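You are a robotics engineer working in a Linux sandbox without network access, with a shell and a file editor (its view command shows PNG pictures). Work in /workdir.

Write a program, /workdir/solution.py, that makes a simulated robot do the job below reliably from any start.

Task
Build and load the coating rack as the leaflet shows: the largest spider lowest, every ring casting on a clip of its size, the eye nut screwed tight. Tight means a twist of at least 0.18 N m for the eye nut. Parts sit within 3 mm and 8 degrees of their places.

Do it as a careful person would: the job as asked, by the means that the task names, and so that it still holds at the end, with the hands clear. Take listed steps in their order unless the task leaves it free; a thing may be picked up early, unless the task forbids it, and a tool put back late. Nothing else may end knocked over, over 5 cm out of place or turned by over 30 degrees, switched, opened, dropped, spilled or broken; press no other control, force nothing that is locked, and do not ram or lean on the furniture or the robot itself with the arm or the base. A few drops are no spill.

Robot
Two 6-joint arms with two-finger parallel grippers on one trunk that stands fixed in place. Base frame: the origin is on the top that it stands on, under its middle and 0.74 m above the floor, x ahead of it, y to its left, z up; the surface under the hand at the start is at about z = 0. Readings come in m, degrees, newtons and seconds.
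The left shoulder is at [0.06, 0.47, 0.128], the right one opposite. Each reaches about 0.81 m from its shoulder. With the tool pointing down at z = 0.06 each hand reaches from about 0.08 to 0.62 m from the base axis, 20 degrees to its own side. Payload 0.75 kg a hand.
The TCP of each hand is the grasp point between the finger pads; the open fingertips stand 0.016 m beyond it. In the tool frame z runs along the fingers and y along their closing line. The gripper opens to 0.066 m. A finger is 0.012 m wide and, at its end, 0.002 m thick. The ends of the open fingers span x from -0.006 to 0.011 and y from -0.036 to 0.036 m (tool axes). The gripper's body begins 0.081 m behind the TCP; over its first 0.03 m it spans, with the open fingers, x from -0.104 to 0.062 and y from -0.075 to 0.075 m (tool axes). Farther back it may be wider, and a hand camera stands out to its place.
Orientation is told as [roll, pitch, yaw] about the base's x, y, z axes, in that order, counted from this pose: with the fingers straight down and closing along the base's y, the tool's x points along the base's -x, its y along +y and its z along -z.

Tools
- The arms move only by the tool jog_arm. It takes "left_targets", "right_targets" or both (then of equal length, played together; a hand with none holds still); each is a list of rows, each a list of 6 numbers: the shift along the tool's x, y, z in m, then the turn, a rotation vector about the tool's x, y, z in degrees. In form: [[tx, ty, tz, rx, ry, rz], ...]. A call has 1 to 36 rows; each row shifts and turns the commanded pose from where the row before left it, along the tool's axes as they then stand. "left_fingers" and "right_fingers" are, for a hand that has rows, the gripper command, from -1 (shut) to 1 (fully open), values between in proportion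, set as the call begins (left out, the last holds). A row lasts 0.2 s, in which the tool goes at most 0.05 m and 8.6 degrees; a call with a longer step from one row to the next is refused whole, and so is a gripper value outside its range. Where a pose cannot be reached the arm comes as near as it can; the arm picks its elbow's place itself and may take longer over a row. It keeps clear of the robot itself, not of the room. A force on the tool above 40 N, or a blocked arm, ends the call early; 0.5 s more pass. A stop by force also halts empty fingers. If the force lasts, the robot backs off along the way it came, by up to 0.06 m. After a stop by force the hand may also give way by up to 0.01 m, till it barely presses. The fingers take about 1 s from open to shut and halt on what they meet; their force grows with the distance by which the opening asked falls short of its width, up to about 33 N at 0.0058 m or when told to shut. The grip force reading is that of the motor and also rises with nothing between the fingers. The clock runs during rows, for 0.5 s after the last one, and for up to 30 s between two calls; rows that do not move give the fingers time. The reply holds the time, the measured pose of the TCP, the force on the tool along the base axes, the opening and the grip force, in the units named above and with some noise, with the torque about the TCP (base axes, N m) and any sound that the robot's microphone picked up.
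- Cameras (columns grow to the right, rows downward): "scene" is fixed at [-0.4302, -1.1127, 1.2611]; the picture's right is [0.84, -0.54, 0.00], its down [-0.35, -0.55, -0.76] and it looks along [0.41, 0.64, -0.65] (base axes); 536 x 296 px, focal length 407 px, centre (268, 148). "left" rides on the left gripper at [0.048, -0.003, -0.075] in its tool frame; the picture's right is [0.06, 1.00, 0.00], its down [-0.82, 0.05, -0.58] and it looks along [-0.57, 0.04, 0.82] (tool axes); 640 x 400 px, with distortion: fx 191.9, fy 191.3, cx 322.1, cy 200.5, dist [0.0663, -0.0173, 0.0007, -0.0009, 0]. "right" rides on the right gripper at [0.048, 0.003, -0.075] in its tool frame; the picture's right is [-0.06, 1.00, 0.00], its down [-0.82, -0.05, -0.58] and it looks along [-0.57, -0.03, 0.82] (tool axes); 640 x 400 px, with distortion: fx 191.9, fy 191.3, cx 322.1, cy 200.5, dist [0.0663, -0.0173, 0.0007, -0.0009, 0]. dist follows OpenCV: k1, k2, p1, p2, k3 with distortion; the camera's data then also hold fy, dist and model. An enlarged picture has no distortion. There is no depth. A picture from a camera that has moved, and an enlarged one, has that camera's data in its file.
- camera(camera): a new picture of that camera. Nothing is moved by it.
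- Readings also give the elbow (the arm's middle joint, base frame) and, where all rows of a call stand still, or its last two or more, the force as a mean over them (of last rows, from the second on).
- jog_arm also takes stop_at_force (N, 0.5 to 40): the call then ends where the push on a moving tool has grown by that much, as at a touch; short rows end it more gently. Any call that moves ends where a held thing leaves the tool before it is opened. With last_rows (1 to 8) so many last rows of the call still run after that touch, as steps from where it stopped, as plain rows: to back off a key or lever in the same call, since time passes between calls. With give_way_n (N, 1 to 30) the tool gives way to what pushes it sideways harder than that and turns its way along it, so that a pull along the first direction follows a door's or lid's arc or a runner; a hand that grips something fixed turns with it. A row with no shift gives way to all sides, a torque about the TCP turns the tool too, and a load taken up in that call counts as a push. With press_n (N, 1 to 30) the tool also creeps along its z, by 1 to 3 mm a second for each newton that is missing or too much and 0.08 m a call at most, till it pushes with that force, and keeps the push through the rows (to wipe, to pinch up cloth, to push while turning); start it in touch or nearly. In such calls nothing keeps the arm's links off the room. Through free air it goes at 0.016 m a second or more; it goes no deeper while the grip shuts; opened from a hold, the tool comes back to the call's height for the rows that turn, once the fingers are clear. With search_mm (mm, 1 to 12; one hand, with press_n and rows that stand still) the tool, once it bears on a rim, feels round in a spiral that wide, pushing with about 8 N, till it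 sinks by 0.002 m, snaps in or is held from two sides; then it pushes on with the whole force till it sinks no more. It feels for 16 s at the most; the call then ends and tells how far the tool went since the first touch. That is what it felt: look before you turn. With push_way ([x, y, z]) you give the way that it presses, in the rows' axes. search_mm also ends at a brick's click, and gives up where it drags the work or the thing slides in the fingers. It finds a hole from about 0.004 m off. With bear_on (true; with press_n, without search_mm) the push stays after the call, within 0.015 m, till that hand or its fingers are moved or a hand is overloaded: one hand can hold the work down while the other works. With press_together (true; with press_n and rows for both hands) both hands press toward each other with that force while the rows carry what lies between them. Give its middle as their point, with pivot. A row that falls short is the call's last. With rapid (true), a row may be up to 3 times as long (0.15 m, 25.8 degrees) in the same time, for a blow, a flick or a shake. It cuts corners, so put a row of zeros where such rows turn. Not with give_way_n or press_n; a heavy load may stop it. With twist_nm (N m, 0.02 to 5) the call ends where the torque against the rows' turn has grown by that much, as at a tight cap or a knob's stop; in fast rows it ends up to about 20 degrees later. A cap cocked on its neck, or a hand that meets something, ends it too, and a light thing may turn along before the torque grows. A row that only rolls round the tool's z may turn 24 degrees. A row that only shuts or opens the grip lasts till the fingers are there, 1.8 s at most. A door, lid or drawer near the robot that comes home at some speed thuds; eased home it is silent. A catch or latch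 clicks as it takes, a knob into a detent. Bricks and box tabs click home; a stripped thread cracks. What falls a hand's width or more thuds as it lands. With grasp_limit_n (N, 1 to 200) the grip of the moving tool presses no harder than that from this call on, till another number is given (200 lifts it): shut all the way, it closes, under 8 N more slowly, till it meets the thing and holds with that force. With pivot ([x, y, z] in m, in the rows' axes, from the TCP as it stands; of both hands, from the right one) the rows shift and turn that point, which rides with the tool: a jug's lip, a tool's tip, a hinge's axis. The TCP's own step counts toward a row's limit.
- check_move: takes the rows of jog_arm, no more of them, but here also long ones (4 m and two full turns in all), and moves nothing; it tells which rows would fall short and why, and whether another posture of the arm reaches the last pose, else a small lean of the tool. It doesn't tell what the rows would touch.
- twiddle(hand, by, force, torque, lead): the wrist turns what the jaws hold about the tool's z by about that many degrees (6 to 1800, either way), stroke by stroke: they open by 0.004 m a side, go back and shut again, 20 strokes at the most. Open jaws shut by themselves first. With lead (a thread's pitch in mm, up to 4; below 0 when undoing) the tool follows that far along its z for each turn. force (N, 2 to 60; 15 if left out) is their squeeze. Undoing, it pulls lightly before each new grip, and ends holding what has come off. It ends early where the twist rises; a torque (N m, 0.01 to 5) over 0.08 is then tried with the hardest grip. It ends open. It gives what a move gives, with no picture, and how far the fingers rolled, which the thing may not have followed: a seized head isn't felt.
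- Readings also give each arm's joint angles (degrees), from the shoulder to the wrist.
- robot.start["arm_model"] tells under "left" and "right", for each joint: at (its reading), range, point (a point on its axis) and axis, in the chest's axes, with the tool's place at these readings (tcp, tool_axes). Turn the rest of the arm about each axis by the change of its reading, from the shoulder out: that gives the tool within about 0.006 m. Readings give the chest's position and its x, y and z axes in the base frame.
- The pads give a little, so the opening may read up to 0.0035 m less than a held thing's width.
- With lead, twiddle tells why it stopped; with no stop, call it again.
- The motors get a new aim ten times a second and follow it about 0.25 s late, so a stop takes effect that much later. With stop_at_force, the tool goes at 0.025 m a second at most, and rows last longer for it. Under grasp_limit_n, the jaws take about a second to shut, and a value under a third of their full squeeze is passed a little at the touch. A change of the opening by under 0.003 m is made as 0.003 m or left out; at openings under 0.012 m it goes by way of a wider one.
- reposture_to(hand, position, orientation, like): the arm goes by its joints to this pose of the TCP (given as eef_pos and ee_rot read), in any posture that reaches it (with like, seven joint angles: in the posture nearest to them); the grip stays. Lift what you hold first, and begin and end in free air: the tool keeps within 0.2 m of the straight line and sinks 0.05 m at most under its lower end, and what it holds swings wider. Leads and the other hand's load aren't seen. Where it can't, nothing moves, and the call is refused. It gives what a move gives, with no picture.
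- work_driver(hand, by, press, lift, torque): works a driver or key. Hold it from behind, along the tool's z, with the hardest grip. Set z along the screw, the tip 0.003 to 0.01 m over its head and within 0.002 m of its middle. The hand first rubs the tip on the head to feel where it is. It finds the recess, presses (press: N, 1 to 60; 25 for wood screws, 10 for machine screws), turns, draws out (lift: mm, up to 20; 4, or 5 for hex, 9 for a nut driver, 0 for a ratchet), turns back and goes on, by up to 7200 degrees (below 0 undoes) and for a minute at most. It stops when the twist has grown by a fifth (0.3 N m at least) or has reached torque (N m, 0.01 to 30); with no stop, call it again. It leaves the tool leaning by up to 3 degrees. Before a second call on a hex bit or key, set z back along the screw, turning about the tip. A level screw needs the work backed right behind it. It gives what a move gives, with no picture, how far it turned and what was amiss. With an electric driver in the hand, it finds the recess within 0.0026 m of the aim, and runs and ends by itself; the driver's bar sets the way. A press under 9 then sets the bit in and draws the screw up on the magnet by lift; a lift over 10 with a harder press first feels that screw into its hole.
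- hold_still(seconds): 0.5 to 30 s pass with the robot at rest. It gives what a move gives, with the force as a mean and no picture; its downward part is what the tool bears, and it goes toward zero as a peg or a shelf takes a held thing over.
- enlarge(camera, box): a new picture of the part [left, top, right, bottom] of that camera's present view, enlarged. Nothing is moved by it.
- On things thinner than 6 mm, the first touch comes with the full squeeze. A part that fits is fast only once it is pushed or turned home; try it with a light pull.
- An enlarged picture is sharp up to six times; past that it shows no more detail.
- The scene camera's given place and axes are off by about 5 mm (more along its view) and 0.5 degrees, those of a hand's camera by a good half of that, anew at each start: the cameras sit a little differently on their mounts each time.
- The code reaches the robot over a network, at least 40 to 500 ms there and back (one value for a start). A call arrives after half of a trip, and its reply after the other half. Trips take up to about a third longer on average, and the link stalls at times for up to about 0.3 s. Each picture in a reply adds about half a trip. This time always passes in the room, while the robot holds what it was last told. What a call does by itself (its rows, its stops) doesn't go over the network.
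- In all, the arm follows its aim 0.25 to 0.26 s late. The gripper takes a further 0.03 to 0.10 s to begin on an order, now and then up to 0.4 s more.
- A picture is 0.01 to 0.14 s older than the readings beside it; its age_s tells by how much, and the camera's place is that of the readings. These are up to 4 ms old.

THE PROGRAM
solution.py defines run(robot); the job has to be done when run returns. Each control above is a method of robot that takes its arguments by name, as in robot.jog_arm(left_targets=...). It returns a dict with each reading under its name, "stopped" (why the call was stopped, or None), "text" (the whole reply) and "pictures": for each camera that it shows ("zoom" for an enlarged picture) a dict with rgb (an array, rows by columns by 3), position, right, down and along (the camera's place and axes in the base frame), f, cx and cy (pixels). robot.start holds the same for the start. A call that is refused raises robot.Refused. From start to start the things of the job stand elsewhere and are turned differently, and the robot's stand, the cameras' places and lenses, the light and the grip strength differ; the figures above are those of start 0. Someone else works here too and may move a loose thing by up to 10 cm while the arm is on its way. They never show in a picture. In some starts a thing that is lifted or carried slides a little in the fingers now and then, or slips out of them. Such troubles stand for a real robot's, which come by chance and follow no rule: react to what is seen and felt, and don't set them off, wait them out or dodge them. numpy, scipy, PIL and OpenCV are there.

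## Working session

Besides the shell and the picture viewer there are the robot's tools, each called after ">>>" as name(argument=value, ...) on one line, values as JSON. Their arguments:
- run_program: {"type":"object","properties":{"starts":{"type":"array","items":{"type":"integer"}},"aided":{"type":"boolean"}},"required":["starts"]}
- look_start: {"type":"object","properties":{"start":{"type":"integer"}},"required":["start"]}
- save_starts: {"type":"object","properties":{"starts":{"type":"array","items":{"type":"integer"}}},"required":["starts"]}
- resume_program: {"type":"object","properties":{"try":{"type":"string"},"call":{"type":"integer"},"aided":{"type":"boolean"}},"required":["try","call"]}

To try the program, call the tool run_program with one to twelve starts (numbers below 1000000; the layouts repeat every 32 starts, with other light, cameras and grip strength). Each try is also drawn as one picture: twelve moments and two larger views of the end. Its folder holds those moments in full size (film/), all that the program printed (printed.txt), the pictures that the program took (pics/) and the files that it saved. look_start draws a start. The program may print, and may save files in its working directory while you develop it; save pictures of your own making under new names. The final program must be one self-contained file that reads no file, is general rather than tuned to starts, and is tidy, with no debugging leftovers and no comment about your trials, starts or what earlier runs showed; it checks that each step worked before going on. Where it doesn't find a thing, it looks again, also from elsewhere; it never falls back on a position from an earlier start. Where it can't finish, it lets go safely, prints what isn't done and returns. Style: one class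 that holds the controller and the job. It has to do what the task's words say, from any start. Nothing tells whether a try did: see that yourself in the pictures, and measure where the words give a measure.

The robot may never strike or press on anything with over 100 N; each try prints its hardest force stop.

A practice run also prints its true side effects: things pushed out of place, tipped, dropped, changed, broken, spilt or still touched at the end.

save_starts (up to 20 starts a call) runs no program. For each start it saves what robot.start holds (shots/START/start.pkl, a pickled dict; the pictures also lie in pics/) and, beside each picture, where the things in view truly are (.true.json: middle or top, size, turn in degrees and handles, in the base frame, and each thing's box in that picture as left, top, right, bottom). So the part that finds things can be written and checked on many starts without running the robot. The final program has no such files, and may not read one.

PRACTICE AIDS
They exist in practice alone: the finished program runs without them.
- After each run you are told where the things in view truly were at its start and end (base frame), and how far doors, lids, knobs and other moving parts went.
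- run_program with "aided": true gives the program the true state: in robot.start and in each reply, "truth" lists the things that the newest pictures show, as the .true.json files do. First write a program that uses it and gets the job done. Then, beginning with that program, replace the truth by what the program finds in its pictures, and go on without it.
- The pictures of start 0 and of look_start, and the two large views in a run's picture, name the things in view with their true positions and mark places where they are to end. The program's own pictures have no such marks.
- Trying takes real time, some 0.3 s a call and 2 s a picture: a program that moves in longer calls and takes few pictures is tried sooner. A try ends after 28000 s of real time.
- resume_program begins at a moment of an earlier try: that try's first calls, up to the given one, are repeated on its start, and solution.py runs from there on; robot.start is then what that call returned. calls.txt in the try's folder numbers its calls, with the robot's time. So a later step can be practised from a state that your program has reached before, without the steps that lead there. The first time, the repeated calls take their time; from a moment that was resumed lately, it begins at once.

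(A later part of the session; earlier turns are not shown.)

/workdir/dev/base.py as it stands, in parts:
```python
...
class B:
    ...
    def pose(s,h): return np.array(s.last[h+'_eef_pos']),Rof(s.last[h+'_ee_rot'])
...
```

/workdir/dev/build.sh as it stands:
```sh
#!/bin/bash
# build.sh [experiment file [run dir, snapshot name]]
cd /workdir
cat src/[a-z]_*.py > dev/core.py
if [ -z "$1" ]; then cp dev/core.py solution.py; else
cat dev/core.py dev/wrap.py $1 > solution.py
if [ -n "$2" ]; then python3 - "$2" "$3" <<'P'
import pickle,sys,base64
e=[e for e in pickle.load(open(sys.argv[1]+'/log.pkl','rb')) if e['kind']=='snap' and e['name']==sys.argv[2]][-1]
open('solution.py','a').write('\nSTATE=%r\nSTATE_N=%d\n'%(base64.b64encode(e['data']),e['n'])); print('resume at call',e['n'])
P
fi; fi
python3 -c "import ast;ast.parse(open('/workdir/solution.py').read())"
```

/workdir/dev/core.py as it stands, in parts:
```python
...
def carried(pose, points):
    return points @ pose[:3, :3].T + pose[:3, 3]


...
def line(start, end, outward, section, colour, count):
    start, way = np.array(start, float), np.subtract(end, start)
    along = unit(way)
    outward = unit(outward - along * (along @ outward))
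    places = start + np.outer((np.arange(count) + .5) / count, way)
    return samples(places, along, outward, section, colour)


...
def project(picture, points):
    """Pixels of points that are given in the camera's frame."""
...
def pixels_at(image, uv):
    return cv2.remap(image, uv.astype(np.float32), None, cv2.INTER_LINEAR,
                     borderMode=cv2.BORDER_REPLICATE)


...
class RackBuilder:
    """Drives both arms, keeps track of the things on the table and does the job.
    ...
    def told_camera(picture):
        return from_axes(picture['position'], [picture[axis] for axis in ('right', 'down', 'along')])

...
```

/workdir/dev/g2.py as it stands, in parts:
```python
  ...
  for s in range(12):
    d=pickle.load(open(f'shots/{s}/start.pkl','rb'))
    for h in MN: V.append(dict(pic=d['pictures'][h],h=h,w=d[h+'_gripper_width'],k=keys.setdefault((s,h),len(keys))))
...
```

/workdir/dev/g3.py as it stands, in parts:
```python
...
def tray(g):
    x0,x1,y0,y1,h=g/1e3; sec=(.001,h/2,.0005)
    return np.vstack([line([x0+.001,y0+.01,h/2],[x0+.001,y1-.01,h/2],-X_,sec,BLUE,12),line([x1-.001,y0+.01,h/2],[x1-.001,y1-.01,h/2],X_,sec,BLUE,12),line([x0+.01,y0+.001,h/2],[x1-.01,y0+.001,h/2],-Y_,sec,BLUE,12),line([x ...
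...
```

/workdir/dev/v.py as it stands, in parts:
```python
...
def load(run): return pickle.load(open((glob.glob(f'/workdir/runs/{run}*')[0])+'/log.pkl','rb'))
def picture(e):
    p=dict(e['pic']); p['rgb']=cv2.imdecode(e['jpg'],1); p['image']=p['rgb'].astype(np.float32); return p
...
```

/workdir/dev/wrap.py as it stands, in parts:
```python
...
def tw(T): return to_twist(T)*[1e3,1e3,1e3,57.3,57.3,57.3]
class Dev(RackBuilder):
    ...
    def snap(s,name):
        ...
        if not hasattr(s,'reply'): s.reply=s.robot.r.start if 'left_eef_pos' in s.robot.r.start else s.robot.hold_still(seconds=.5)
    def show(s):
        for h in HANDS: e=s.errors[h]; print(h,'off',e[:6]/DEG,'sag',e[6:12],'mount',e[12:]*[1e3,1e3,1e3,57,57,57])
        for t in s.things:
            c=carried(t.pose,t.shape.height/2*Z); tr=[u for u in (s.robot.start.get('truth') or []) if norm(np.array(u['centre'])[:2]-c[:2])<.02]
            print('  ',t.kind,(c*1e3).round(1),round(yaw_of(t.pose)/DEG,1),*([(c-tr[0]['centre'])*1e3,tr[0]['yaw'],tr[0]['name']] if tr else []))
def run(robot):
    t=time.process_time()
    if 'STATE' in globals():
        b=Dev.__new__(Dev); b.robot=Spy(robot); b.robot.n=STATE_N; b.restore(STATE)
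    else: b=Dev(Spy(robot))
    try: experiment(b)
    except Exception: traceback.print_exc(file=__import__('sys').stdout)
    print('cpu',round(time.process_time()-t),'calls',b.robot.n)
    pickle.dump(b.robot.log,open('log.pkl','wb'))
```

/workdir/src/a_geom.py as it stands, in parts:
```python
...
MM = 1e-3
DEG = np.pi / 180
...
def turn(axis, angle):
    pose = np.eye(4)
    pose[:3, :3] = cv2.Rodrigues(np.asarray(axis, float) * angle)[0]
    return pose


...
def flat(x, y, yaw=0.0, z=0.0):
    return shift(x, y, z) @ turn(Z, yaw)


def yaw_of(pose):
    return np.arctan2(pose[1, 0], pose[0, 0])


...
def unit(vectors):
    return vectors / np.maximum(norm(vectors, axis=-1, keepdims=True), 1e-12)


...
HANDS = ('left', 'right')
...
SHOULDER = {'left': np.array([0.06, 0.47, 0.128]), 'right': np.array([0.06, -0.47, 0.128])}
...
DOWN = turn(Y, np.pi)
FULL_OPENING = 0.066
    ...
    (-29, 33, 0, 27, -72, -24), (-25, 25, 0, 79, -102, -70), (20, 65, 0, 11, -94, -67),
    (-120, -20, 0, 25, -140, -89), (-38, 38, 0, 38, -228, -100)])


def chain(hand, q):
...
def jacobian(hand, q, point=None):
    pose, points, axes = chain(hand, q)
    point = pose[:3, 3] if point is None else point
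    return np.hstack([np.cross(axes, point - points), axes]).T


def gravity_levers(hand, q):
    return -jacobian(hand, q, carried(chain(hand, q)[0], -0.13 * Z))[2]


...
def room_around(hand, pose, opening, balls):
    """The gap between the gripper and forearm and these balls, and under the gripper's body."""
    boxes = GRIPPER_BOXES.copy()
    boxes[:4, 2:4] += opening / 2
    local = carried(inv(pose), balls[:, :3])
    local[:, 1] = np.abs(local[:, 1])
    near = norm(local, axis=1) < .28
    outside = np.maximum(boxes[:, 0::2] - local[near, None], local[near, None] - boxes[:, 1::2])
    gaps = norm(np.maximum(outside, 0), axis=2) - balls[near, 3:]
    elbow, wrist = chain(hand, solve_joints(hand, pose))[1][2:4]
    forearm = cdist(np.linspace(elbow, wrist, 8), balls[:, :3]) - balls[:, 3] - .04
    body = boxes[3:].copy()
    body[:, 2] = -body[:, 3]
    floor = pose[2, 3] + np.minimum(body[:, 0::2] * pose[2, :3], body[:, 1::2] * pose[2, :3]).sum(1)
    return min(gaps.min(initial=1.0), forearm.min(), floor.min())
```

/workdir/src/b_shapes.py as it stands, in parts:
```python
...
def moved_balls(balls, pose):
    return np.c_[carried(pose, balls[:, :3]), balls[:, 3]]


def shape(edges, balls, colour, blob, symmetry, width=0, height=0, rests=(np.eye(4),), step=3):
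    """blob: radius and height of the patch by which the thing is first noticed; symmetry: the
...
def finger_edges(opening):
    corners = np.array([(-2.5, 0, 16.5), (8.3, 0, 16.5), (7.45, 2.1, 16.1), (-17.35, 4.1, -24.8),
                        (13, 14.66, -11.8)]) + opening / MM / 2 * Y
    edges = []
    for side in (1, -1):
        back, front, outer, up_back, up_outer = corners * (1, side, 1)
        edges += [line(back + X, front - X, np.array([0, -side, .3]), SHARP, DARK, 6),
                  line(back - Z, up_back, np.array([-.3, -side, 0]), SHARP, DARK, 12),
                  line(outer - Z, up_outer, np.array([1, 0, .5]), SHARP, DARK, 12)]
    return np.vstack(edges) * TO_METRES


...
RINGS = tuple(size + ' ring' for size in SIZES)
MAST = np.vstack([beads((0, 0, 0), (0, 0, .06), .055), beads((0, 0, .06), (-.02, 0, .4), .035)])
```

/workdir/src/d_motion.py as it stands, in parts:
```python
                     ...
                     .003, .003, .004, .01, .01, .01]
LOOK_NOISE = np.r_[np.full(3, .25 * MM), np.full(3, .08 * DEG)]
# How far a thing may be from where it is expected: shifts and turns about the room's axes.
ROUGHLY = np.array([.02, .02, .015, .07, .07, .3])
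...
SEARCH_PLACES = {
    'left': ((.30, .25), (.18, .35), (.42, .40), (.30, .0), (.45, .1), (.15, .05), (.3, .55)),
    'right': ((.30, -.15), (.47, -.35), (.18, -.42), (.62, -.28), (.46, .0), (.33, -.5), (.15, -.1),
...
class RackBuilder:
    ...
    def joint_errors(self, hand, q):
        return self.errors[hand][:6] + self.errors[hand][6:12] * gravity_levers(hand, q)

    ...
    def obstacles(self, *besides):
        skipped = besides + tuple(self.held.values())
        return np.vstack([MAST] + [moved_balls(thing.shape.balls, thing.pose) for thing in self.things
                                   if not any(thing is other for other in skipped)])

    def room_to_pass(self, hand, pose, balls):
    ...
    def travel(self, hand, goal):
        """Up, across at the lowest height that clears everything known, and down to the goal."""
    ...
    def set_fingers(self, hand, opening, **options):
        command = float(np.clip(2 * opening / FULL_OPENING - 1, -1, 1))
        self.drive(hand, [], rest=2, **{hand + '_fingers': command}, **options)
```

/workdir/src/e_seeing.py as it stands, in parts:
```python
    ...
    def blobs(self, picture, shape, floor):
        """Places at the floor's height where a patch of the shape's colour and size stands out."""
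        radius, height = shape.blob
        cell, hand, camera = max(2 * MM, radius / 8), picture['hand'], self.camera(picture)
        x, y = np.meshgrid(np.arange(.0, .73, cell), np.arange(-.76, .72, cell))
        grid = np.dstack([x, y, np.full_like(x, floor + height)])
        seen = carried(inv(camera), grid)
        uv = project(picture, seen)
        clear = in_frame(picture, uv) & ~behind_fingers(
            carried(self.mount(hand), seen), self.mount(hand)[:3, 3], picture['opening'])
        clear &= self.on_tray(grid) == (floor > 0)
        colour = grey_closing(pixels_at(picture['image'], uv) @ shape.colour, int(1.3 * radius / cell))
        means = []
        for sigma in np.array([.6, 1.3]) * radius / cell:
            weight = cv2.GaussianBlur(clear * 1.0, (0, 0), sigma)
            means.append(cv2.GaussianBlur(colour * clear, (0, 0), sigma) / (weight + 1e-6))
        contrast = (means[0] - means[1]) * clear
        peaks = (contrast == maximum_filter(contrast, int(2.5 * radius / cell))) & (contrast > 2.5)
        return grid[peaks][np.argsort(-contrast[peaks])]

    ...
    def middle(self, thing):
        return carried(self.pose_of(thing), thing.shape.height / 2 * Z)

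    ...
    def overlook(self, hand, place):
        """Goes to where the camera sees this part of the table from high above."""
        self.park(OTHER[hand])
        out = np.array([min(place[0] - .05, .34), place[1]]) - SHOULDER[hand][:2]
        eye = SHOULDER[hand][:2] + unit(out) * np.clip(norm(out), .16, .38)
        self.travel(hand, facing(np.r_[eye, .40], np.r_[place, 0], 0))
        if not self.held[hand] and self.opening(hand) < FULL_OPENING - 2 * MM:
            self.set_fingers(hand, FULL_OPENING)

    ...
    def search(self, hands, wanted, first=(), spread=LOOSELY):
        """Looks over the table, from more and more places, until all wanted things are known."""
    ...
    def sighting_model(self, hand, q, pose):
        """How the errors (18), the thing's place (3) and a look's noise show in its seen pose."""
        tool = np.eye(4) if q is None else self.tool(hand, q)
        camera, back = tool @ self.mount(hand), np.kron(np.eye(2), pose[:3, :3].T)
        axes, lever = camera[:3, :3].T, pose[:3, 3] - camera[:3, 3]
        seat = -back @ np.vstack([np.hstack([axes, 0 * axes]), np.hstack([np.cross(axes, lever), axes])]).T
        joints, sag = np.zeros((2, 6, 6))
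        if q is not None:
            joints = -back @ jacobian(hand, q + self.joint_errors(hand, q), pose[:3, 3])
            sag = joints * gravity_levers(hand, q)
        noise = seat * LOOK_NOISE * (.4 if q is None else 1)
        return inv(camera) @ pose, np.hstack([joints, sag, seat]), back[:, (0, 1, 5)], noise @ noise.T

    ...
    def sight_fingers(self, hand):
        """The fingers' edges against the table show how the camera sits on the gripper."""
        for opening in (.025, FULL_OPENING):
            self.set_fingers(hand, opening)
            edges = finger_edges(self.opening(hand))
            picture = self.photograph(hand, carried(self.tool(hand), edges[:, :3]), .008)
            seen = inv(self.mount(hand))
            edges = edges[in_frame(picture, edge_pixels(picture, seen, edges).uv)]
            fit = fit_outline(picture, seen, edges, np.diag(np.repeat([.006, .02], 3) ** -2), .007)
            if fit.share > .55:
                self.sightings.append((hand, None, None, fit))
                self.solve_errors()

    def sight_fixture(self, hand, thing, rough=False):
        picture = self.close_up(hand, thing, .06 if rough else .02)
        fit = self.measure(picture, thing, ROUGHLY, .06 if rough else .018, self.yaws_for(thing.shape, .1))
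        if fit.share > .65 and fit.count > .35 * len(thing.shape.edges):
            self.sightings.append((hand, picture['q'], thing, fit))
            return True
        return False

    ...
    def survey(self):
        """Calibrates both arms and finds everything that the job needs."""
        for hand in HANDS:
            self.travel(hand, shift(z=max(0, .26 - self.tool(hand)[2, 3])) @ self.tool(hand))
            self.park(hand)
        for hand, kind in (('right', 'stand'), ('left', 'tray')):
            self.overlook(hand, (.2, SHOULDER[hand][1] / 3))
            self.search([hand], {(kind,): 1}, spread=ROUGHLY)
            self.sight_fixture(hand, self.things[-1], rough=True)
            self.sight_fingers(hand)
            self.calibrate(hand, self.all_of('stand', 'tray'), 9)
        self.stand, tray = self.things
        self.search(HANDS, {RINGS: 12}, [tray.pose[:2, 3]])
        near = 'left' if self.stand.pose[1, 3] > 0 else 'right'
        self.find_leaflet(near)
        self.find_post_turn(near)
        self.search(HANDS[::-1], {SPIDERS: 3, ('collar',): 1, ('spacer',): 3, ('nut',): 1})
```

View /workdir/view/a.png

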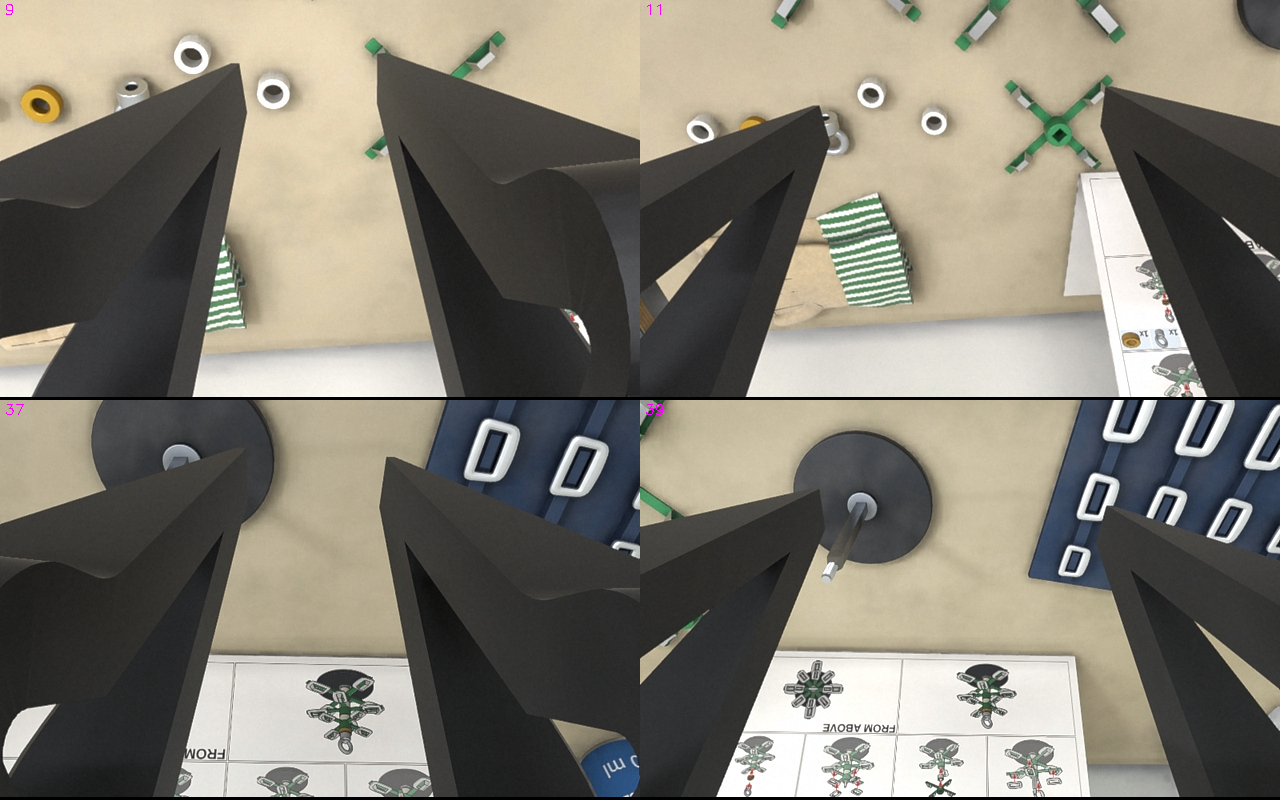

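```bash
cd /workdir && python3 - <<'E'
s=open('src/e_seeing.py').read()
s=s.replace("""        joints, sag = np.zeros((2, 6, 6))
        if q is not None:
            joints = -back @ jacobian(hand, q + self.joint_errors(hand, q), pose[:3, 3])
            sag = joints * gravity_levers(hand, q)
        noise = seat * LOOK_NOISE * (.4 if q is None else 1)
""","""        joints, sag, noise = np.zeros((6, 6)), np.zeros((6, 6)), np.diag(FINGER_NOISE)
        if q is not None:
            joints = -back @ jacobian(hand, q + self.joint_errors(hand, q), pose[:3, 3])
            sag, noise = joints * gravity_levers(hand, q), seat * LOOK_NOISE
""")
s=s.replace("""        for opening in (.025, FULL_OPENING):
            self.set_fingers(hand, opening)
            edges = finger""","""        self.travel(hand, flat(.14, SHOULDER[hand][1] * 1.34, z=.1) @ DOWN)
        for opening in (.025, FULL_OPENING):
            self.set_fingers(hand, opening)
            edges = finger""")
s=s.replace("""            self.overlook(hand, (.2, SHOULDER[hand][1] / 3))
            self.search([hand], {(kind,): 1}, spread=ROUGHLY)
            self.sight_fixture(hand, self.things[-1], rough=True)
            self.sight_fingers(hand)
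""","""            self.sight_fingers(hand)
            self.search([hand], {(kind,): 1}, spread=ROUGHLY)
            self.sight_fixture(hand, self.things[-1], rough=True)
""")
open('src/e_seeing.py','w').write(s)
s=open('src/d_motion.py').read()
s=s.replace("LOOK_NOISE = np.r_[np.full(3, .25 * MM), np.full(3, .08 * DEG)]\n","LOOK_NOISE = np.repeat([.25 * MM, .08 * DEG], 3)\nFINGER_NOISE = np.repeat([.15 * MM, .4 * DEG], 3)\n")
open('src/d_motion.py','w').write(s)
s=open('dev/wrap.py').read()
a=s.index("    def show(s):"); b=s.index("def run(robot):\n    t=")
s=s[:a]+'''    def show(s):
        for h in HANDS: e=s.errors[h]; print(h,'off',e[:6]/DEG,'sag',e[6:12],'mount',e[12:]*[1e3,1e3,1e3,57,57,57])
        print('; '.join('%s %s %.0f'%(t.kind,(s.middle(t)*1e3).round().astype(int),yaw_of(t.pose)/DEG) for t in s.things if 'ring' not in t.kind), ''.join(t.kind[0] for t in s.things if 'ring' in t.kind))
'''+s[b:]
open('dev/wrap.py','w').write(s)
E
cat > dev/x1.py <<'E'
def experiment(b):
    try: b.survey()
    finally:
        b.show()
        for h,q,t,f in b.sightings:
            if t is None: seen,*_=b.sighting_model(h,q,np.eye(4)); print(h,round(f.share,2),tw(inv(f.seen)@seen))
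        b.snap('found')
E
dev/build.sh dev/x1.py
```

```text
(no output)
```

>>> run_program(starts=[11,4,12])

```text
start 11: the program ran to its end; ended at 234 s after 101 calls; force stops 0; side effects: none; picture: runs/014_start11/film.png
truly, at the start (base frame, m): spacer middle [0.427, -0.327, 0.008], turned -91.0 degrees; large spider middle [0.285, -0.225, 0.01], turned -45.0 degrees; large ring casting middle [0.255, 0.439, 0.023], turned -10.0 degrees; large ring casting middle [0.243, 0.374, 0.023], turned -10.0 degrees; large ring casting middle [0.232, 0.309, 0.023], turned -10.0 degrees; large ring casting middle [0.221, 0.244, 0.023], turned -10.0 degrees; spacer middle [0.395, -0.383, 0.008], turned -90.0 degrees; medium spider middle [0.27, -0.395, 0.01], turned -45.0 degrees; medium ring casting middle [0.332, 0.426, 0.023], turned -10.0 degrees; medium ring casting middle [0.32, 0.361, 0.023], turned -10.0 degrees; medium ring casting middle [0.309, 0.296, 0.023], turned -10.0 degrees; medium ring casting middle [0.298, 0.231, 0.023], turned -10.0 degrees; spacer middle [0.422, -0.55, 0.008], turned 75.0 degrees; small spider middle [0.445, -0.205, 0.01], turned -45.0 degrees; small ring casting middle [0.399, 0.414, 0.023], turned -10.0 degrees; small ring casting middle [0.387, 0.349, 0.023], turned -10.0 degrees
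truly, at the end (base frame, m): spacer middle [0.427, -0.327, 0.008], turned -91.0 degrees; large spider middle [0.285, -0.225, 0.01], turned -45.0 degrees; large ring casting middle [0.255, 0.439, 0.023], turned -10.0 degrees; large ring casting middle [0.243, 0.374, 0.023], turned -10.0 degrees; large ring casting middle [0.232, 0.309, 0.023], turned -10.0 degrees; large ring casting middle [0.221, 0.244, 0.023], turned -10.0 degrees; spacer middle [0.395, -0.383, 0.008], turned -90.0 degrees; medium spider middle [0.27, -0.395, 0.01], turned -45.0 degrees; medium ring casting middle [0.332, 0.426, 0.023], turned -10.0 degrees; medium ring casting middle [0.32, 0.361, 0.023], turned -10.0 degrees; medium ring casting middle [0.309, 0.296, 0.023], turned -10.0 degrees; medium ring casting middle [0.298, 0.231, 0.023], turned -10.0 degrees; spacer middle [0.422, -0.55, 0.008], turned 75.0 degrees; small spider middle [0.445, -0.205, 0.01], turned -45.0 degrees; small ring casting middle [0.399, 0.414, 0.023], turned -10.0 degrees; small ring casting middle [0.387, 0.349, 0.023], turned -10.0 degrees
left off [-0.89 -0.03  0.31  1.26  0.65 -3.07] sag [ 0.    0.   -0.01  0.05  0.05 -0.  ] mount [ 0.16  1.57 -1.5   0.04  0.21  0.06]
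right off [-0.53  0.01 -0.24  1.99 -0.3  -1.13] sag [ 0.    0.    0.01 -0.02  0.   -0.  ] mount [ 1.17  0.98 -3.6   0.01  0.4   0.24]
stand [311  12   0] -0; tray [305 330   0] -10; leaflet [504  38   2] -1; medium spider [ 272 -394   10] -45; small spider [ 446 -203   10] 45; large spider [ 286 -224   10] 45; collar [ 432 -504    4] -0; spacer [ 396 -381    9] 0; spacer [ 424 -549    9] 0; spacer [ 428 -326    9] 0; nut [ 439 -431    8] 86 mmmssmslslll
right 0.88 [-0.54  0.53  0.58  0.23 -0.57  0.46]
right 0.68 [ 1.72 -1.33 -5.98  0.62 -0.36 -0.29]
left 1.0 [-0.22 -0.19 -0.2  -0.23 -0.82 -0.32]
left 1.0 [-0.41 -0.19  0.29 -0.15 -0.75 -0.14]
cpu 16 calls 101

start 4: the program ran to its end; ended at 93 s after 38 calls; force stops 1, the hardest at 40 N; side effects: none; picture: runs/014_start4/film.png
truly, at the start (base frame, m): spacer middle [0.437, -0.488, 0.008], turned -90.0 degrees; large spider middle [0.285, -0.375, 0.01], turned -45.0 degrees; large ring casting middle [0.132, 0.214, 0.023], turned 28.0 degrees; large ring casting middle [0.163, 0.156, 0.023], turned 28.0 degrees; large ring casting middle [0.193, 0.097, 0.023], turned 28.0 degrees; large ring casting middle [0.224, 0.039, 0.023], turned 28.0 degrees; spacer middle [0.439, -0.538, 0.008], turned -79.0 degrees; medium spider middle [0.27, -0.545, 0.01], turned -45.0 degrees; medium ring casting middle [0.201, 0.25, 0.023], turned 28.0 degrees; medium ring casting middle [0.232, 0.192, 0.023], turned 28.0 degrees; medium ring casting middle [0.263, 0.133, 0.023], turned 28.0 degrees; medium ring casting middle [0.293, 0.075, 0.023], turned 28.0 degrees; spacer middle [0.472, -0.61, 0.008], turned 11.0 degrees; small spider middle [0.475, -0.352, 0.01], turned -43.0 degrees; small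 ring casting middle [0.261, 0.282, 0.023], turned 28.0 degrees; small ring casting middle [0.292, 0.223, 0.023], turned 28.0 degrees
truly, at the end (base frame, m): spacer middle [0.437, -0.488, 0.008], turned -90.0 degrees; large spider middle [0.285, -0.375, 0.01], turned -45.0 degrees; large ring casting middle [0.132, 0.214, 0.023], turned 28.0 degrees; large ring casting middle [0.163, 0.156, 0.023], turned 28.0 degrees; large ring casting middle [0.193, 0.097, 0.023], turned 28.0 degrees; large ring casting middle [0.224, 0.039, 0.023], turned 28.0 degrees; spacer middle [0.439, -0.538, 0.008], turned -79.0 degrees; medium spider middle [0.27, -0.545, 0.01], turned -45.0 degrees; medium ring casting middle [0.201, 0.25, 0.023], turned 28.0 degrees; medium ring casting middle [0.232, 0.192, 0.023], turned 28.0 degrees; medium ring casting middle [0.263, 0.133, 0.023], turned 28.0 degrees; medium ring casting middle [0.293, 0.075, 0.023], turned 28.0 degrees; spacer middle [0.472, -0.61, 0.008], turned 11.0 degrees; small spider middle [0.475, -0.352, 0.01], turned -43.0 degrees; small ring casting middle [0.261, 0.282, 0.023], turned 28.0 degrees; small ring casting middle [0.292, 0.223, 0.023], turned 28.0 degrees
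  # 38 jog_arm STOPPED stopped in row 9 (left hand): the force on the tool passed its limit at 40 N (the readings are from after the stop); the commanded pose is now the measured one []
left off [0. 0. 0. 0. 0. 0.] sag [0. 0. 0. 0. 0. 0.] mount [0. 0. 0. 0. 0. 0.]
right off [ 0.   -0.43 -0.05  1.12 -0.66 -2.88] sag [ 0.    0.01  0.02  0.    0.02 -0.  ] mount [2.12 2.02 3.18 0.18 0.12 0.12]
stand [ 309 -137    0] 0 
right 1.0 [-0.16 -0.06 -0.05  0.41 -0.69  0.21]
right 1.0 [-0.21 -0.05  0.19  0.35 -0.65  0.06]
Traceback (most recent call last):
  File "solution.py", line 1065, in run
    try: experiment(b)
         ~~~~~~~~~~^^^
  File "solution.py", line 1070, in experiment
    try: b.survey()
         ~~~~~~~~^^
  File "solution.py", line 1003, in survey
    self.sight_fingers(hand)
    ~~~~~~~~~~~~~~~~~~^^^^^^
  File "solution.py", line 939, in sight_fingers
    self.travel(hand, flat(.14, SHOULDER[hand][1] * 1.34, z=.1) @ DOWN)
    ~~~~~~~~~~~^^^^^^^^^^^^^^^^^^^^^^^^^^^^^^^^^^^^^^^^^^^^^^^^^^^^^^^^
  File "solution.py", line 687, in travel
    raise RuntimeError(f'the {hand} arm was stopped on its way')
RuntimeError: the left arm was stopped on its way
cpu 3 calls 38

start 12: the program ran to its end; ended at 221 s after 104 calls; force stops 0; side effects: none; picture: runs/014_start12/film.png
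truly, at the start (base frame, m): spacer middle [0.483, -0.335, 0.008], turned -179.0 degrees; large spider middle [0.285, -0.075, 0.01], turned -45.0 degrees; large ring casting middle [0.217, 0.54, 0.023], turned -6.0 degrees; large ring casting middle [0.21, 0.474, 0.023], turned -6.0 degrees; large ring casting middle [0.202, 0.408, 0.023], turned -6.0 degrees; large ring casting middle [0.195, 0.343, 0.023], turned -6.0 degrees; spacer middle [0.398, -0.355, 0.008], turned 67.0 degrees; medium spider middle [0.241, -0.275, 0.01], turned -47.0 degrees; medium ring casting middle [0.294, 0.531, 0.023], turned -6.0 degrees; medium ring casting middle [0.287, 0.465, 0.023], turned -6.0 degrees; medium ring casting middle [0.28, 0.4, 0.023], turned -6.0 degrees; medium ring casting middle [0.273, 0.334, 0.023], turned -6.0 degrees; spacer middle [0.666, -0.122, 0.008], turned -152.0 degrees; small spider middle [0.437, -0.055, 0.01], turned -43.0 degrees; small ring casting middle [0.362, 0.523, 0.023], turned -6.0 degrees; small ring casting middle [0.355, 0.458, 0.023], turned -6.0 degrees
truly, at the end (base frame, m): spacer middle [0.483, -0.335, 0.008], turned -179.0 degrees; large spider middle [0.285, -0.075, 0.01], turned -45.0 degrees; large ring casting middle [0.217, 0.54, 0.023], turned -6.0 degrees; large ring casting middle [0.21, 0.474, 0.023], turned -6.0 degrees; large ring casting middle [0.202, 0.408, 0.023], turned -6.0 degrees; large ring casting middle [0.195, 0.343, 0.023], turned -6.0 degrees; spacer middle [0.398, -0.355, 0.008], turned 67.0 degrees; medium spider middle [0.241, -0.275, 0.01], turned -47.0 degrees; medium ring casting middle [0.294, 0.531, 0.023], turned -6.0 degrees; medium ring casting middle [0.287, 0.465, 0.023], turned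 -6.0 degrees; medium ring casting middle [0.28, 0.4, 0.023], turned -6.0 degrees; medium ring casting middle [0.273, 0.334, 0.023], turned -6.0 degrees; spacer middle [0.666, -0.122, 0.008], turned -152.0 degrees; small spider middle [0.437, -0.055, 0.01], turned -43.0 degrees; small ring casting middle [0.362, 0.523, 0.023], turned -6.0 degrees; small ring casting middle [0.355, 0.458, 0.023], turned -6.0 degrees
left off [ 0.34 -0.83  0.76  0.77 -1.13 -0.72] sag [ 0.    0.01 -0.02  0.02  0.09  0.  ] mount [-0.49 -0.4  -4.13  0.35 -0.1  -0.28]
right off [ 1.59 -0.21 -0.16 -3.43 -1.71 -5.19] sag [ 0.    0.01  0.02  0.02 -0.04 -0.  ] mount [ 0.44 -0.42  2.4   0.27 -0.06 -0.3 ]
stand [309 158   0] -0; tray [278 429   0] -7; leaflet [470 273   3] 4; large spider [286 -78  11] 46; medium spider [ 245 -278   11] 44; small spider [437 -56  10] -43; collar [ 477 -221    4] -0; spacer [ 403 -356    9] 0; spacer [ 666 -120    8] 0; spacer [ 485 -335    8] -0; nut [ 427 -278   10] -83 mmsmsmssllll
right 0.83 [-0.26  0.27 -0.07  0.27 -0.74  0.48]
right 0.72 [-0.4   0.23  0.32  0.   -0.7   0.14]
left 1.0 [ 0.01 -0.18 -0.12 -0.41 -0.93 -0.15]
left 0.57 [-0.46 -0.21  0.08 -0.52 -0.59 -0.63]
cpu 17 calls 104
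```

View /workdir/runs/014_start4/film.png

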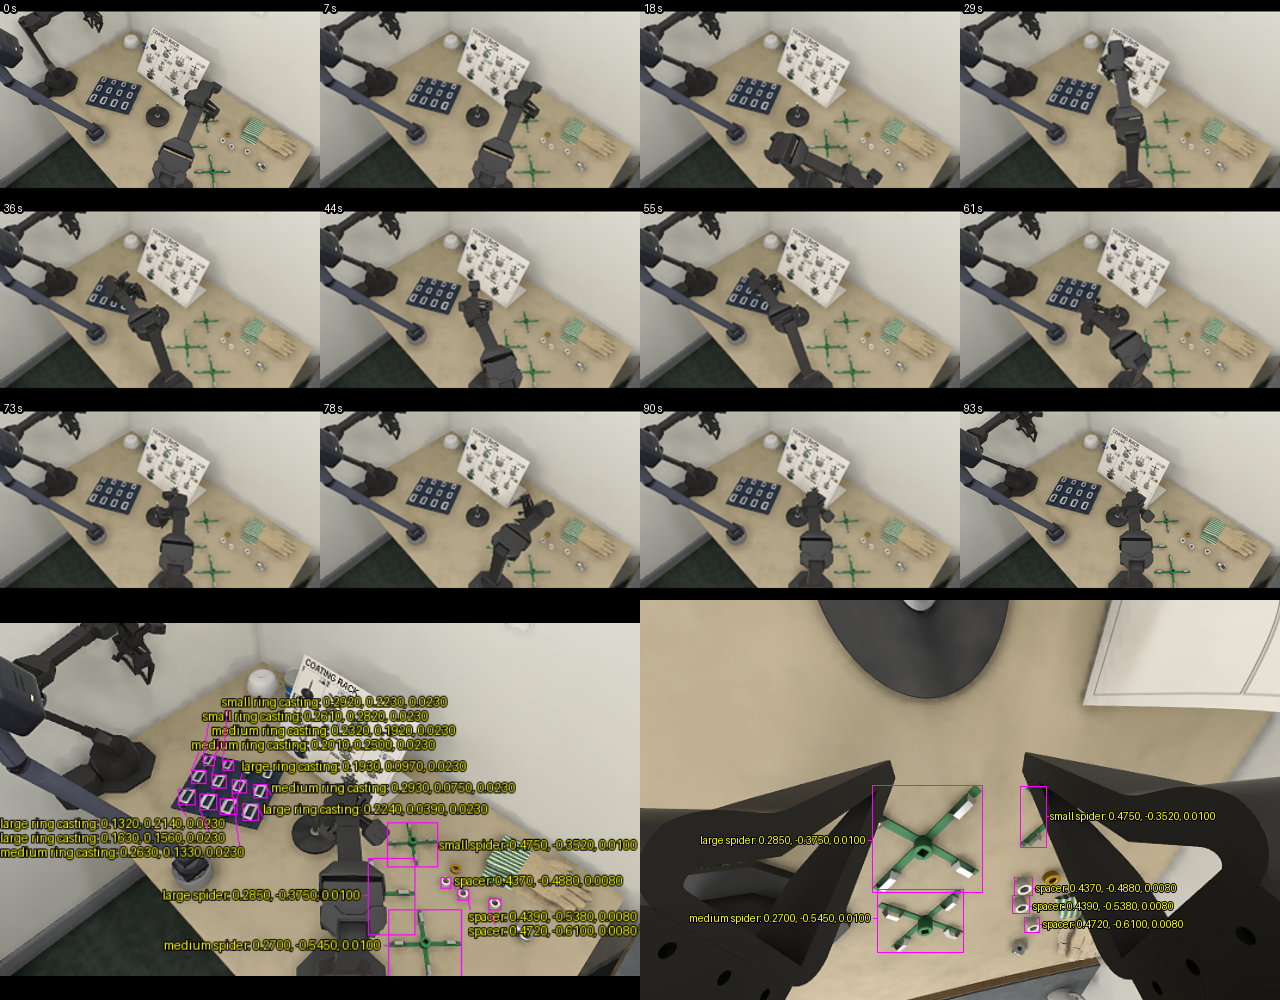

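```bash
cd /workdir && python3 - <<'E'
import sys; sys.path.insert(0,'/workdir/dev')
from v import *
ims=[]
for r in ('014_start11','014_start12'):
    L=load(r); P=[e for e in L if e['kind']=='pic' and e['cam'][2,3]<.2 and abs(e['cam'][1,3])>.55]
    ims+=[cv2.resize(picture(e)['rgb'][:,:,::-1],(400,250),interpolation=cv2.INTER_AREA) for e in P[:4]]
cv2.imwrite('/workdir/view/a.png',np.vstack([np.hstack(ims[i:i+4]) for i in range(0,len(ims)//4*4,4)]))
L=load('014_start4'); e=[e for e in L if e['kind']=='call'][-1]; print(e['r']['text'][:900]); print(np.round(e['kw']['left_targets'],3))
E
```

```text
time_s: 92.6
left_eef_pos: [0.2492, 0.5249, 0.2217]
left_ee_rot: [-0.3, 0.0, -0.6]
left_wrist_force: [-0.4, -0.4, -0.7]
left_torque: [0.02, -0.03, 0.0]
left_gripper_width: 0.066
left_finger_force: 0.0
left_joint angles: [-16.4, -30.8, 0.0, 119.8, 0.3, 91.1, -17.1]
left_elbow: [-0.0378, 0.4408, 0.4162]
right_eef_pos: [0.3184, -0.239, 0.1272]
right_ee_rot: [9.8, 4.6, -88.6]
right_wrist_force: [0.7, 0.0, 0.3]
right_torque: [-0.05, 0.05, -0.01]
right_gripper_width: 0.066
right_finger_force: 0.1
right_joint angles: [43.6, -5.4, 0.0, 116.7, -3.7, 58.4, 134.2]
right_elbow: [0.0829, -0.4491, 0.4321]
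left joints allow a turn about the tool's z of: [150.0, -190.0]
chest position: [-0.0, -0.0, 0.128]
chest axes: [[1.0, 0.0, 0.0], [0.0, 1.0, 0.0], [0.0, 0.0, 1.0]]
stops so far: 1, the hardest at 40 N
stopped in row 9 (left hand): the force on the tool passed its limit at 40 N (the readings are from 
[[-0.    -0.     0.001 -0.097  0.097 -0.2  ]
 [ 0.     0.     0.     0.    -0.     0.   ]
 [-0.002  0.013  0.013 -0.001  0.436  0.017]
 [-0.001  0.013  0.01  -0.005 -0.003  0.014]
 [ 0.001  0.013  0.01  -0.006 -0.003  0.014]
 [ 0.002  0.013  0.01  -0.007 -0.002  0.014]
 [ 0.003  0.013  0.01  -0.007 -0.001  0.013]
 [ 0.004  0.012  0.01  -0.007 -0.     0.013]
 [ 0.005  0.012  0.01  -0.007  0.001  0.012]
 [ 0.006  0.011  0.01  -0.007  0.002  0.012]
 [ 0.007  0.011  0.01  -0.007  0.003  0.012]
 [ 0.008  0.01   0.01  -0.007  0.004  0.011]
 [ 0.009  0.009  0.01  -0.007  0.005  0.011]
 [ 0.01   0.008  0.01  -0.007  0.005  0.01 ]
 [ 0.011  0.007  0.01  -0.006  0.006  0.01 ]
 [ 0.011  0.006  0.01  -0.005  0.007  0.009]
 [ 0.012  0.005  0.01  -0.005  0.007  0.009]
 [ 0.012  0.004  0.01  -0.004  0.008  0.009]
 [ 0.012  0.003  0.009 -0.003  0.008  0.008]
 [-0.001  0.001 -0.002 -0.36  -0.173  0.003]
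 [ 0.     0.     0.     0.     0.     0.   ]
 [ 0.     0.     0.     0.     0.     0.   ]
 [ 0.     0.     0.     0.     0.     0.   ]
 [ 0.     0.     0.     0.     0.     0.   ]]
```

View /workdir/view/a.png

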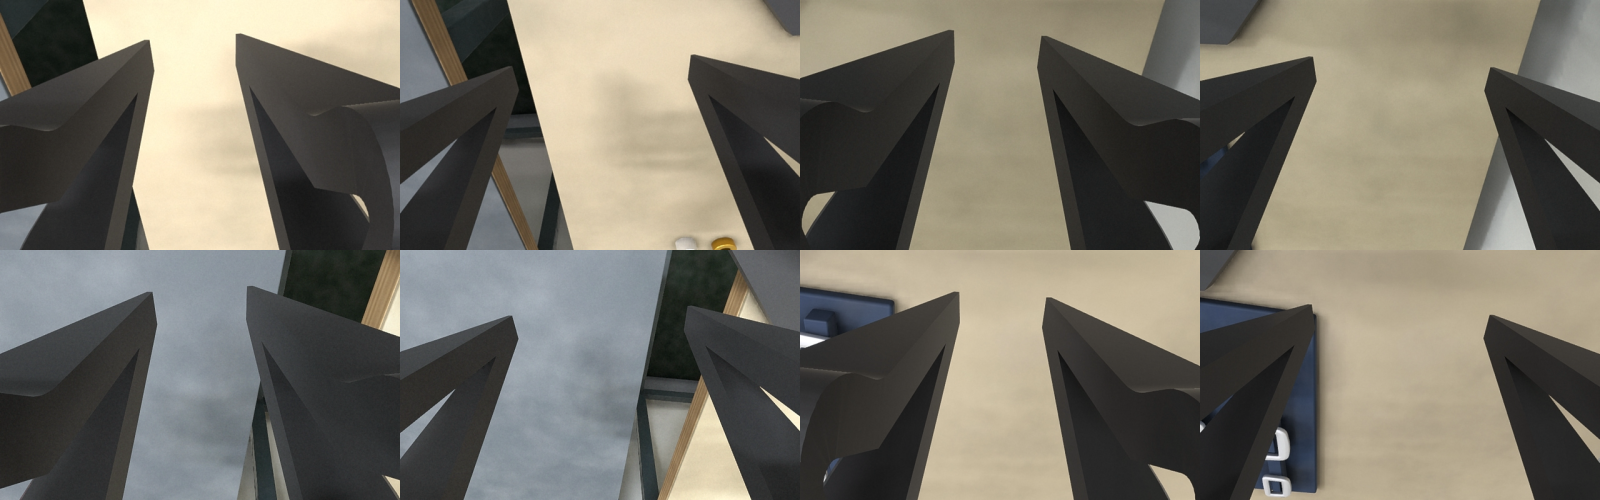

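```bash
cd /workdir && python3 - <<'E'
import sys,pickle; sys.path.insert(0,'/workdir/dev')
from core import *
ims=[]
for s in (4,7,13,27,2,5,11,20,1,9,12,0):
    d=pickle.load(open(f'shots/{s}/start.pkl','rb')); p=d['pictures']['scene']; cam=RackBuilder.told_camera(p)
    y,x=np.meshgrid(np.arange(1.0,-.95,-.003),np.arange(.85,-.1,-.003))
    im=pixels_at(p['rgb'],project(p,carried(inv(cam),np.dstack([x,y,0*x]))))[:,:,::-1].copy()
    for g in np.arange(-.9,1,.1): cv2.line(im,(int((1-g)/.003),0),(int((1-g)/.003),400),(0,0,255) if abs(g)<.01 else (255,0,0) if abs(abs(g)-.6)<.01 else (255,200,0),1)
    cv2.line(im,(0,int(.15/.003)),(999,int(.15/.003)),(255,0,0),1)
    cv2.putText(im,str(s),(5,20),0,.7,(0,0,255),2); ims.append(im)
cv2.imwrite('view/a.png',np.vstack([np.hstack(ims[i:i+3]) for i in range(0,12,3)]))
E
```

```text
(no output)
```

View /workdir/view/a.png

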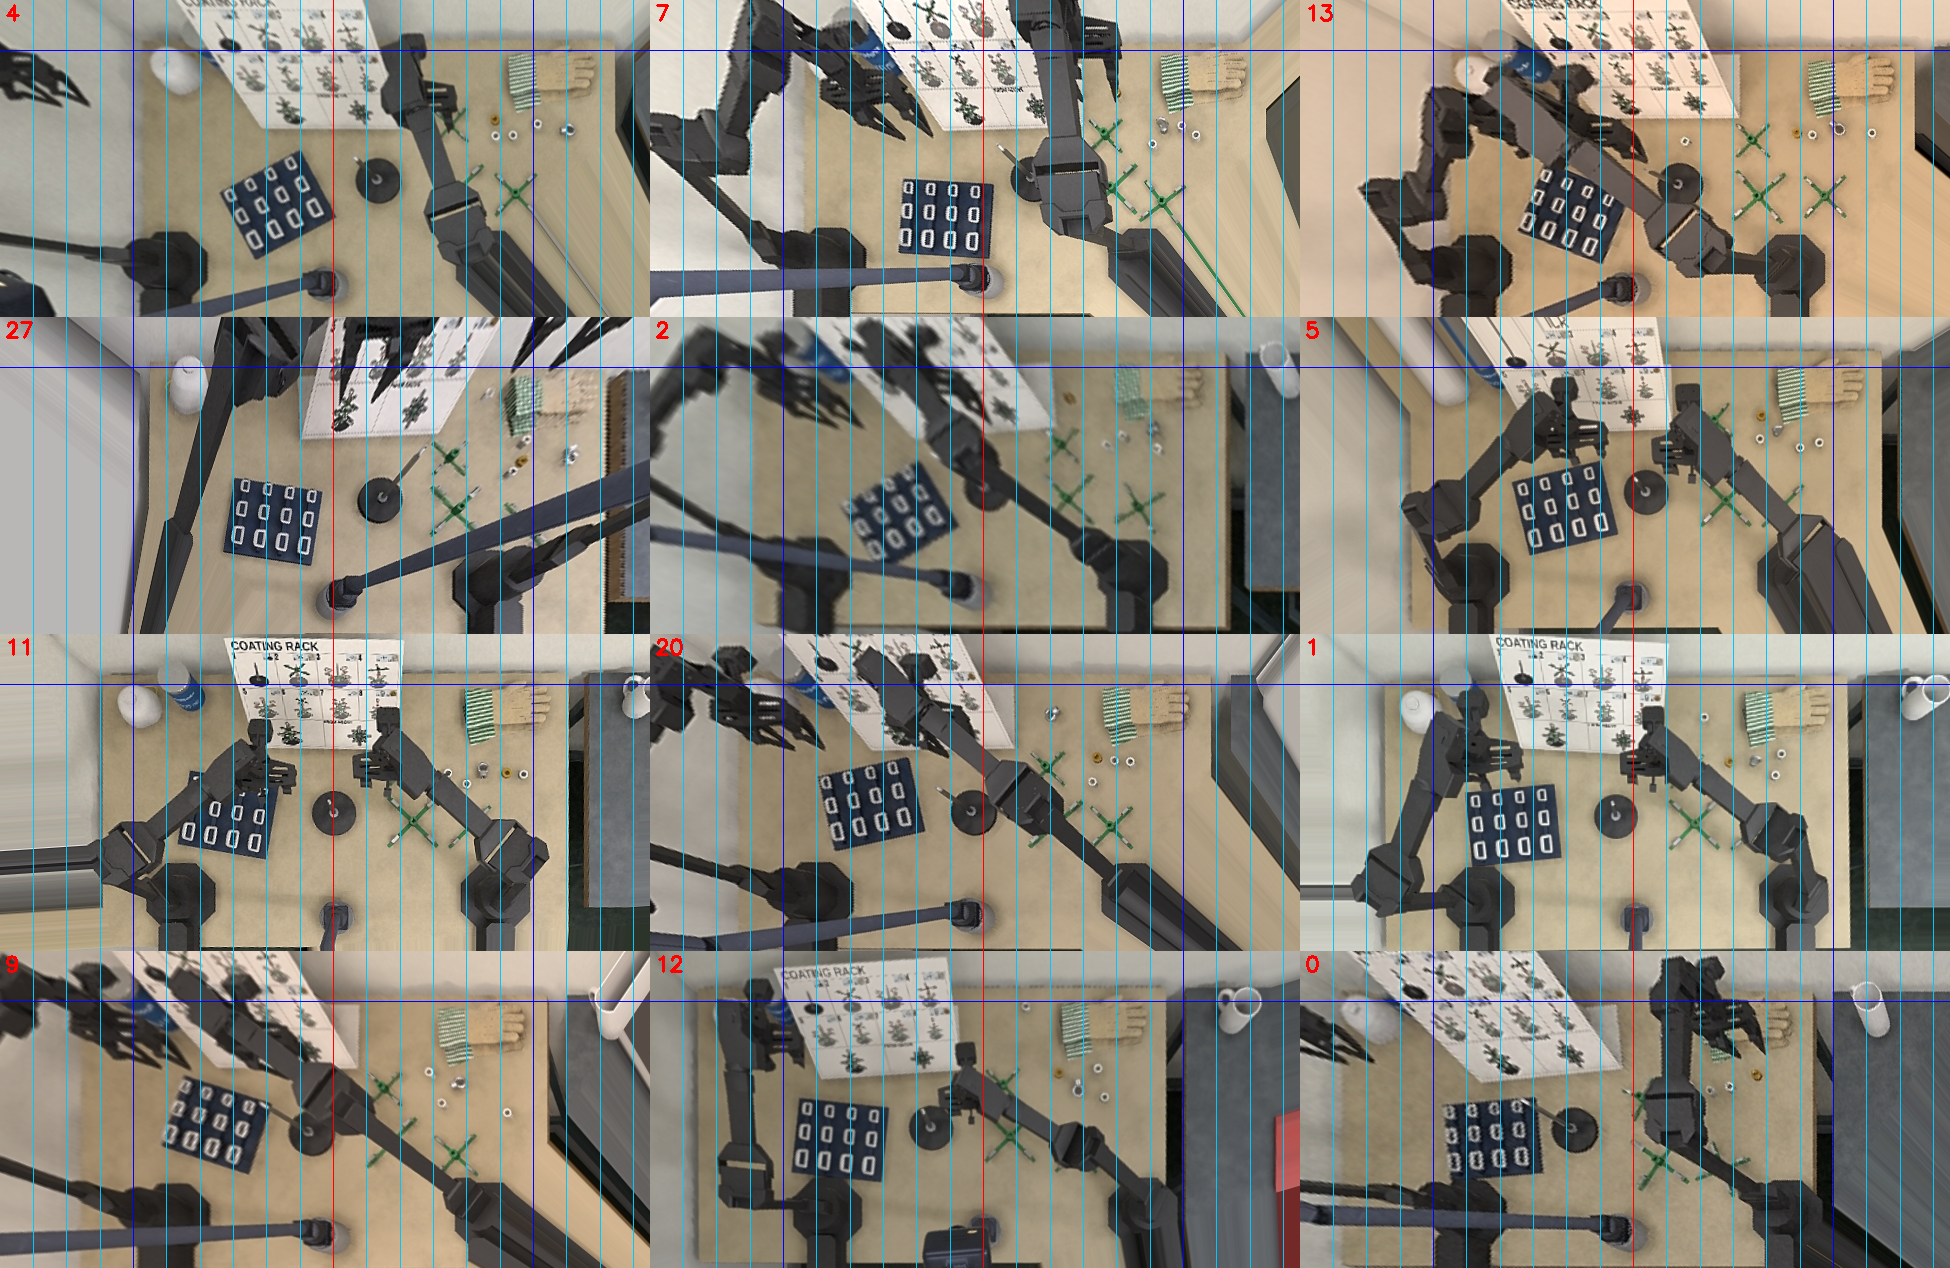

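```bash
cd /workdir && python3 - <<'E'
s=open('src/b_shapes.py').read()
s=s.replace("""(-17.35, 4.1, -24.8),
                        (13, 14.66, -11.8)""","""(-17.9, 4.1, -24.8),
                        (12.63, 14.66, -11.8)""")
s+='''# The room's walls, just beyond the table's far and left edges, as huge balls placed from the stand.
WALLS = np.array([(100.43, 0, 0, 100), (0, 100.72, 0, 100)])
'''
open('src/b_shapes.py','w').write(s)
s=open('src/e_seeing.py').read()
s=s.replace('''        """The fingers' edges against the table show how the camera sits on the gripper."""
        self.travel(hand, flat(.14, SHOULDER[hand][1] * 1.34, z=.1) @ DOWN)
''','''        """The fingers' edges against the far wall show how the camera sits on the gripper."""
        self.travel(hand, flat(.45, .94 * SHOULDER[hand][1], z=.37) @ turn(Y, -55 * DEG) @ DOWN)
''').replace("if fit.share > .55:\n                self.sightings.append((hand, None","if fit.share > .75:\n                self.sightings.append((hand, None")
s=s.replace("""            self.sight_fixture(hand, self.things[-1], rough=True)
""","""            self.stand = self.things[0]
            self.sight_fixture(hand, self.things[-1], rough=True)
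""").replace("""        self.stand, tray = self.things
        self.search(HANDS, {RINGS: 12}, [tray.pose[:2, 3]])
""","""        self.search(HANDS, {RINGS: 12}, [self.things[-1].pose[:2, 3]])
""")
s=s.replace("""        out = np.array([min(place[0] - .05, .34), place[1]]) - SHOULDER[hand][:2]
        eye = SHOULDER[hand][:2] + unit(out) * np.clip(norm(out), .16, .38)
""","""        out = np.array([np.clip(place[0] - .05, .2, .34), min(place[1], .45)]) - SHOULDER[hand][:2]
        eye = SHOULDER[hand][:2] + unit(out) * np.clip(norm(out), .22, .38)
""")
s=s.replace("x, y = np.meshgrid(np.arange(.0, .73, cell), np.arange(-.76, .72, cell))","middle = self.stand.pose[1, 3] if self.stand else 0\n        x, y = np.meshgrid(np.arange(.0, .73, cell), np.arange(-.7, .7, cell) + middle)")
open('src/e_seeing.py','w').write(s)
s=open('src/a_geom.py').read()
s=s.replace("""    near = norm(local, axis=1) < .28
""","""    near = norm(local, axis=1) < .28 + balls[:, 3]
""").replace("""    gaps = norm(np.maximum(outside, 0), axis=2) - balls[near, 3:]
""","""    gaps = (norm(np.maximum(outside, 0), axis=2) - balls[near, 3:]) * GAP_WORTH
""").replace("""    (-120, -20, 0, 25, -140, -89), (-38, 38, 0, 38, -228, -100)])
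""","""    (-120, -20, 0, 25, -140, -89), (-38, 38, 0, 38, -228, -100)])
GAP_WORTH = np.array([3, 2.5, 1.5, 1.2, 1, 1, 1, 1])
""")
open('src/a_geom.py','w').write(s)
s=open('src/d_motion.py').read()
s=s.replace("""        return np.vstack([MAST] + [moved_balls(thing.shape.balls, thing.pose) for thing in self.things
                                   if not any(thing is other for other in skipped)])
""","""        walls = [WALLS + (*self.stand.pose[:3, 3], 0)] if self.stand else []
        return np.vstack([MAST] + walls + [moved_balls(thing.shape.balls, thing.pose) for thing in self.things
                                           if not any(thing is other for other in skipped)])
""")
s=s.replace("'left': ((.30, .25), (.18, .35), (.42, .40), (.30, .0), (.45, .1), (.15, .05), (.3, .55)),","'left': ((.28, .28), (.18, .15), (.42, .40), (.30, .0), (.45, .1), (.15, .4), (.3, .6)),")
open('src/d_motion.py','w').write(s)
E
cat > dev/x1.py <<'E'
def experiment(b):
    try: b.survey()
    finally:
        print('; '.join('%s %s %.0f'%(t.kind[:8],(b.middle(t)*1e3).round().astype(int)[:2],yaw_of(t.pose)/DEG) for t in b.things if t.kind in('stand','leaflet','nut')),len(b.things),[round(f.share,2) for h,q,t,f in b.sightings if t is None])
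        b.snap('found')
E
dev/build.sh dev/x1.py
```

```text
(no output)
```

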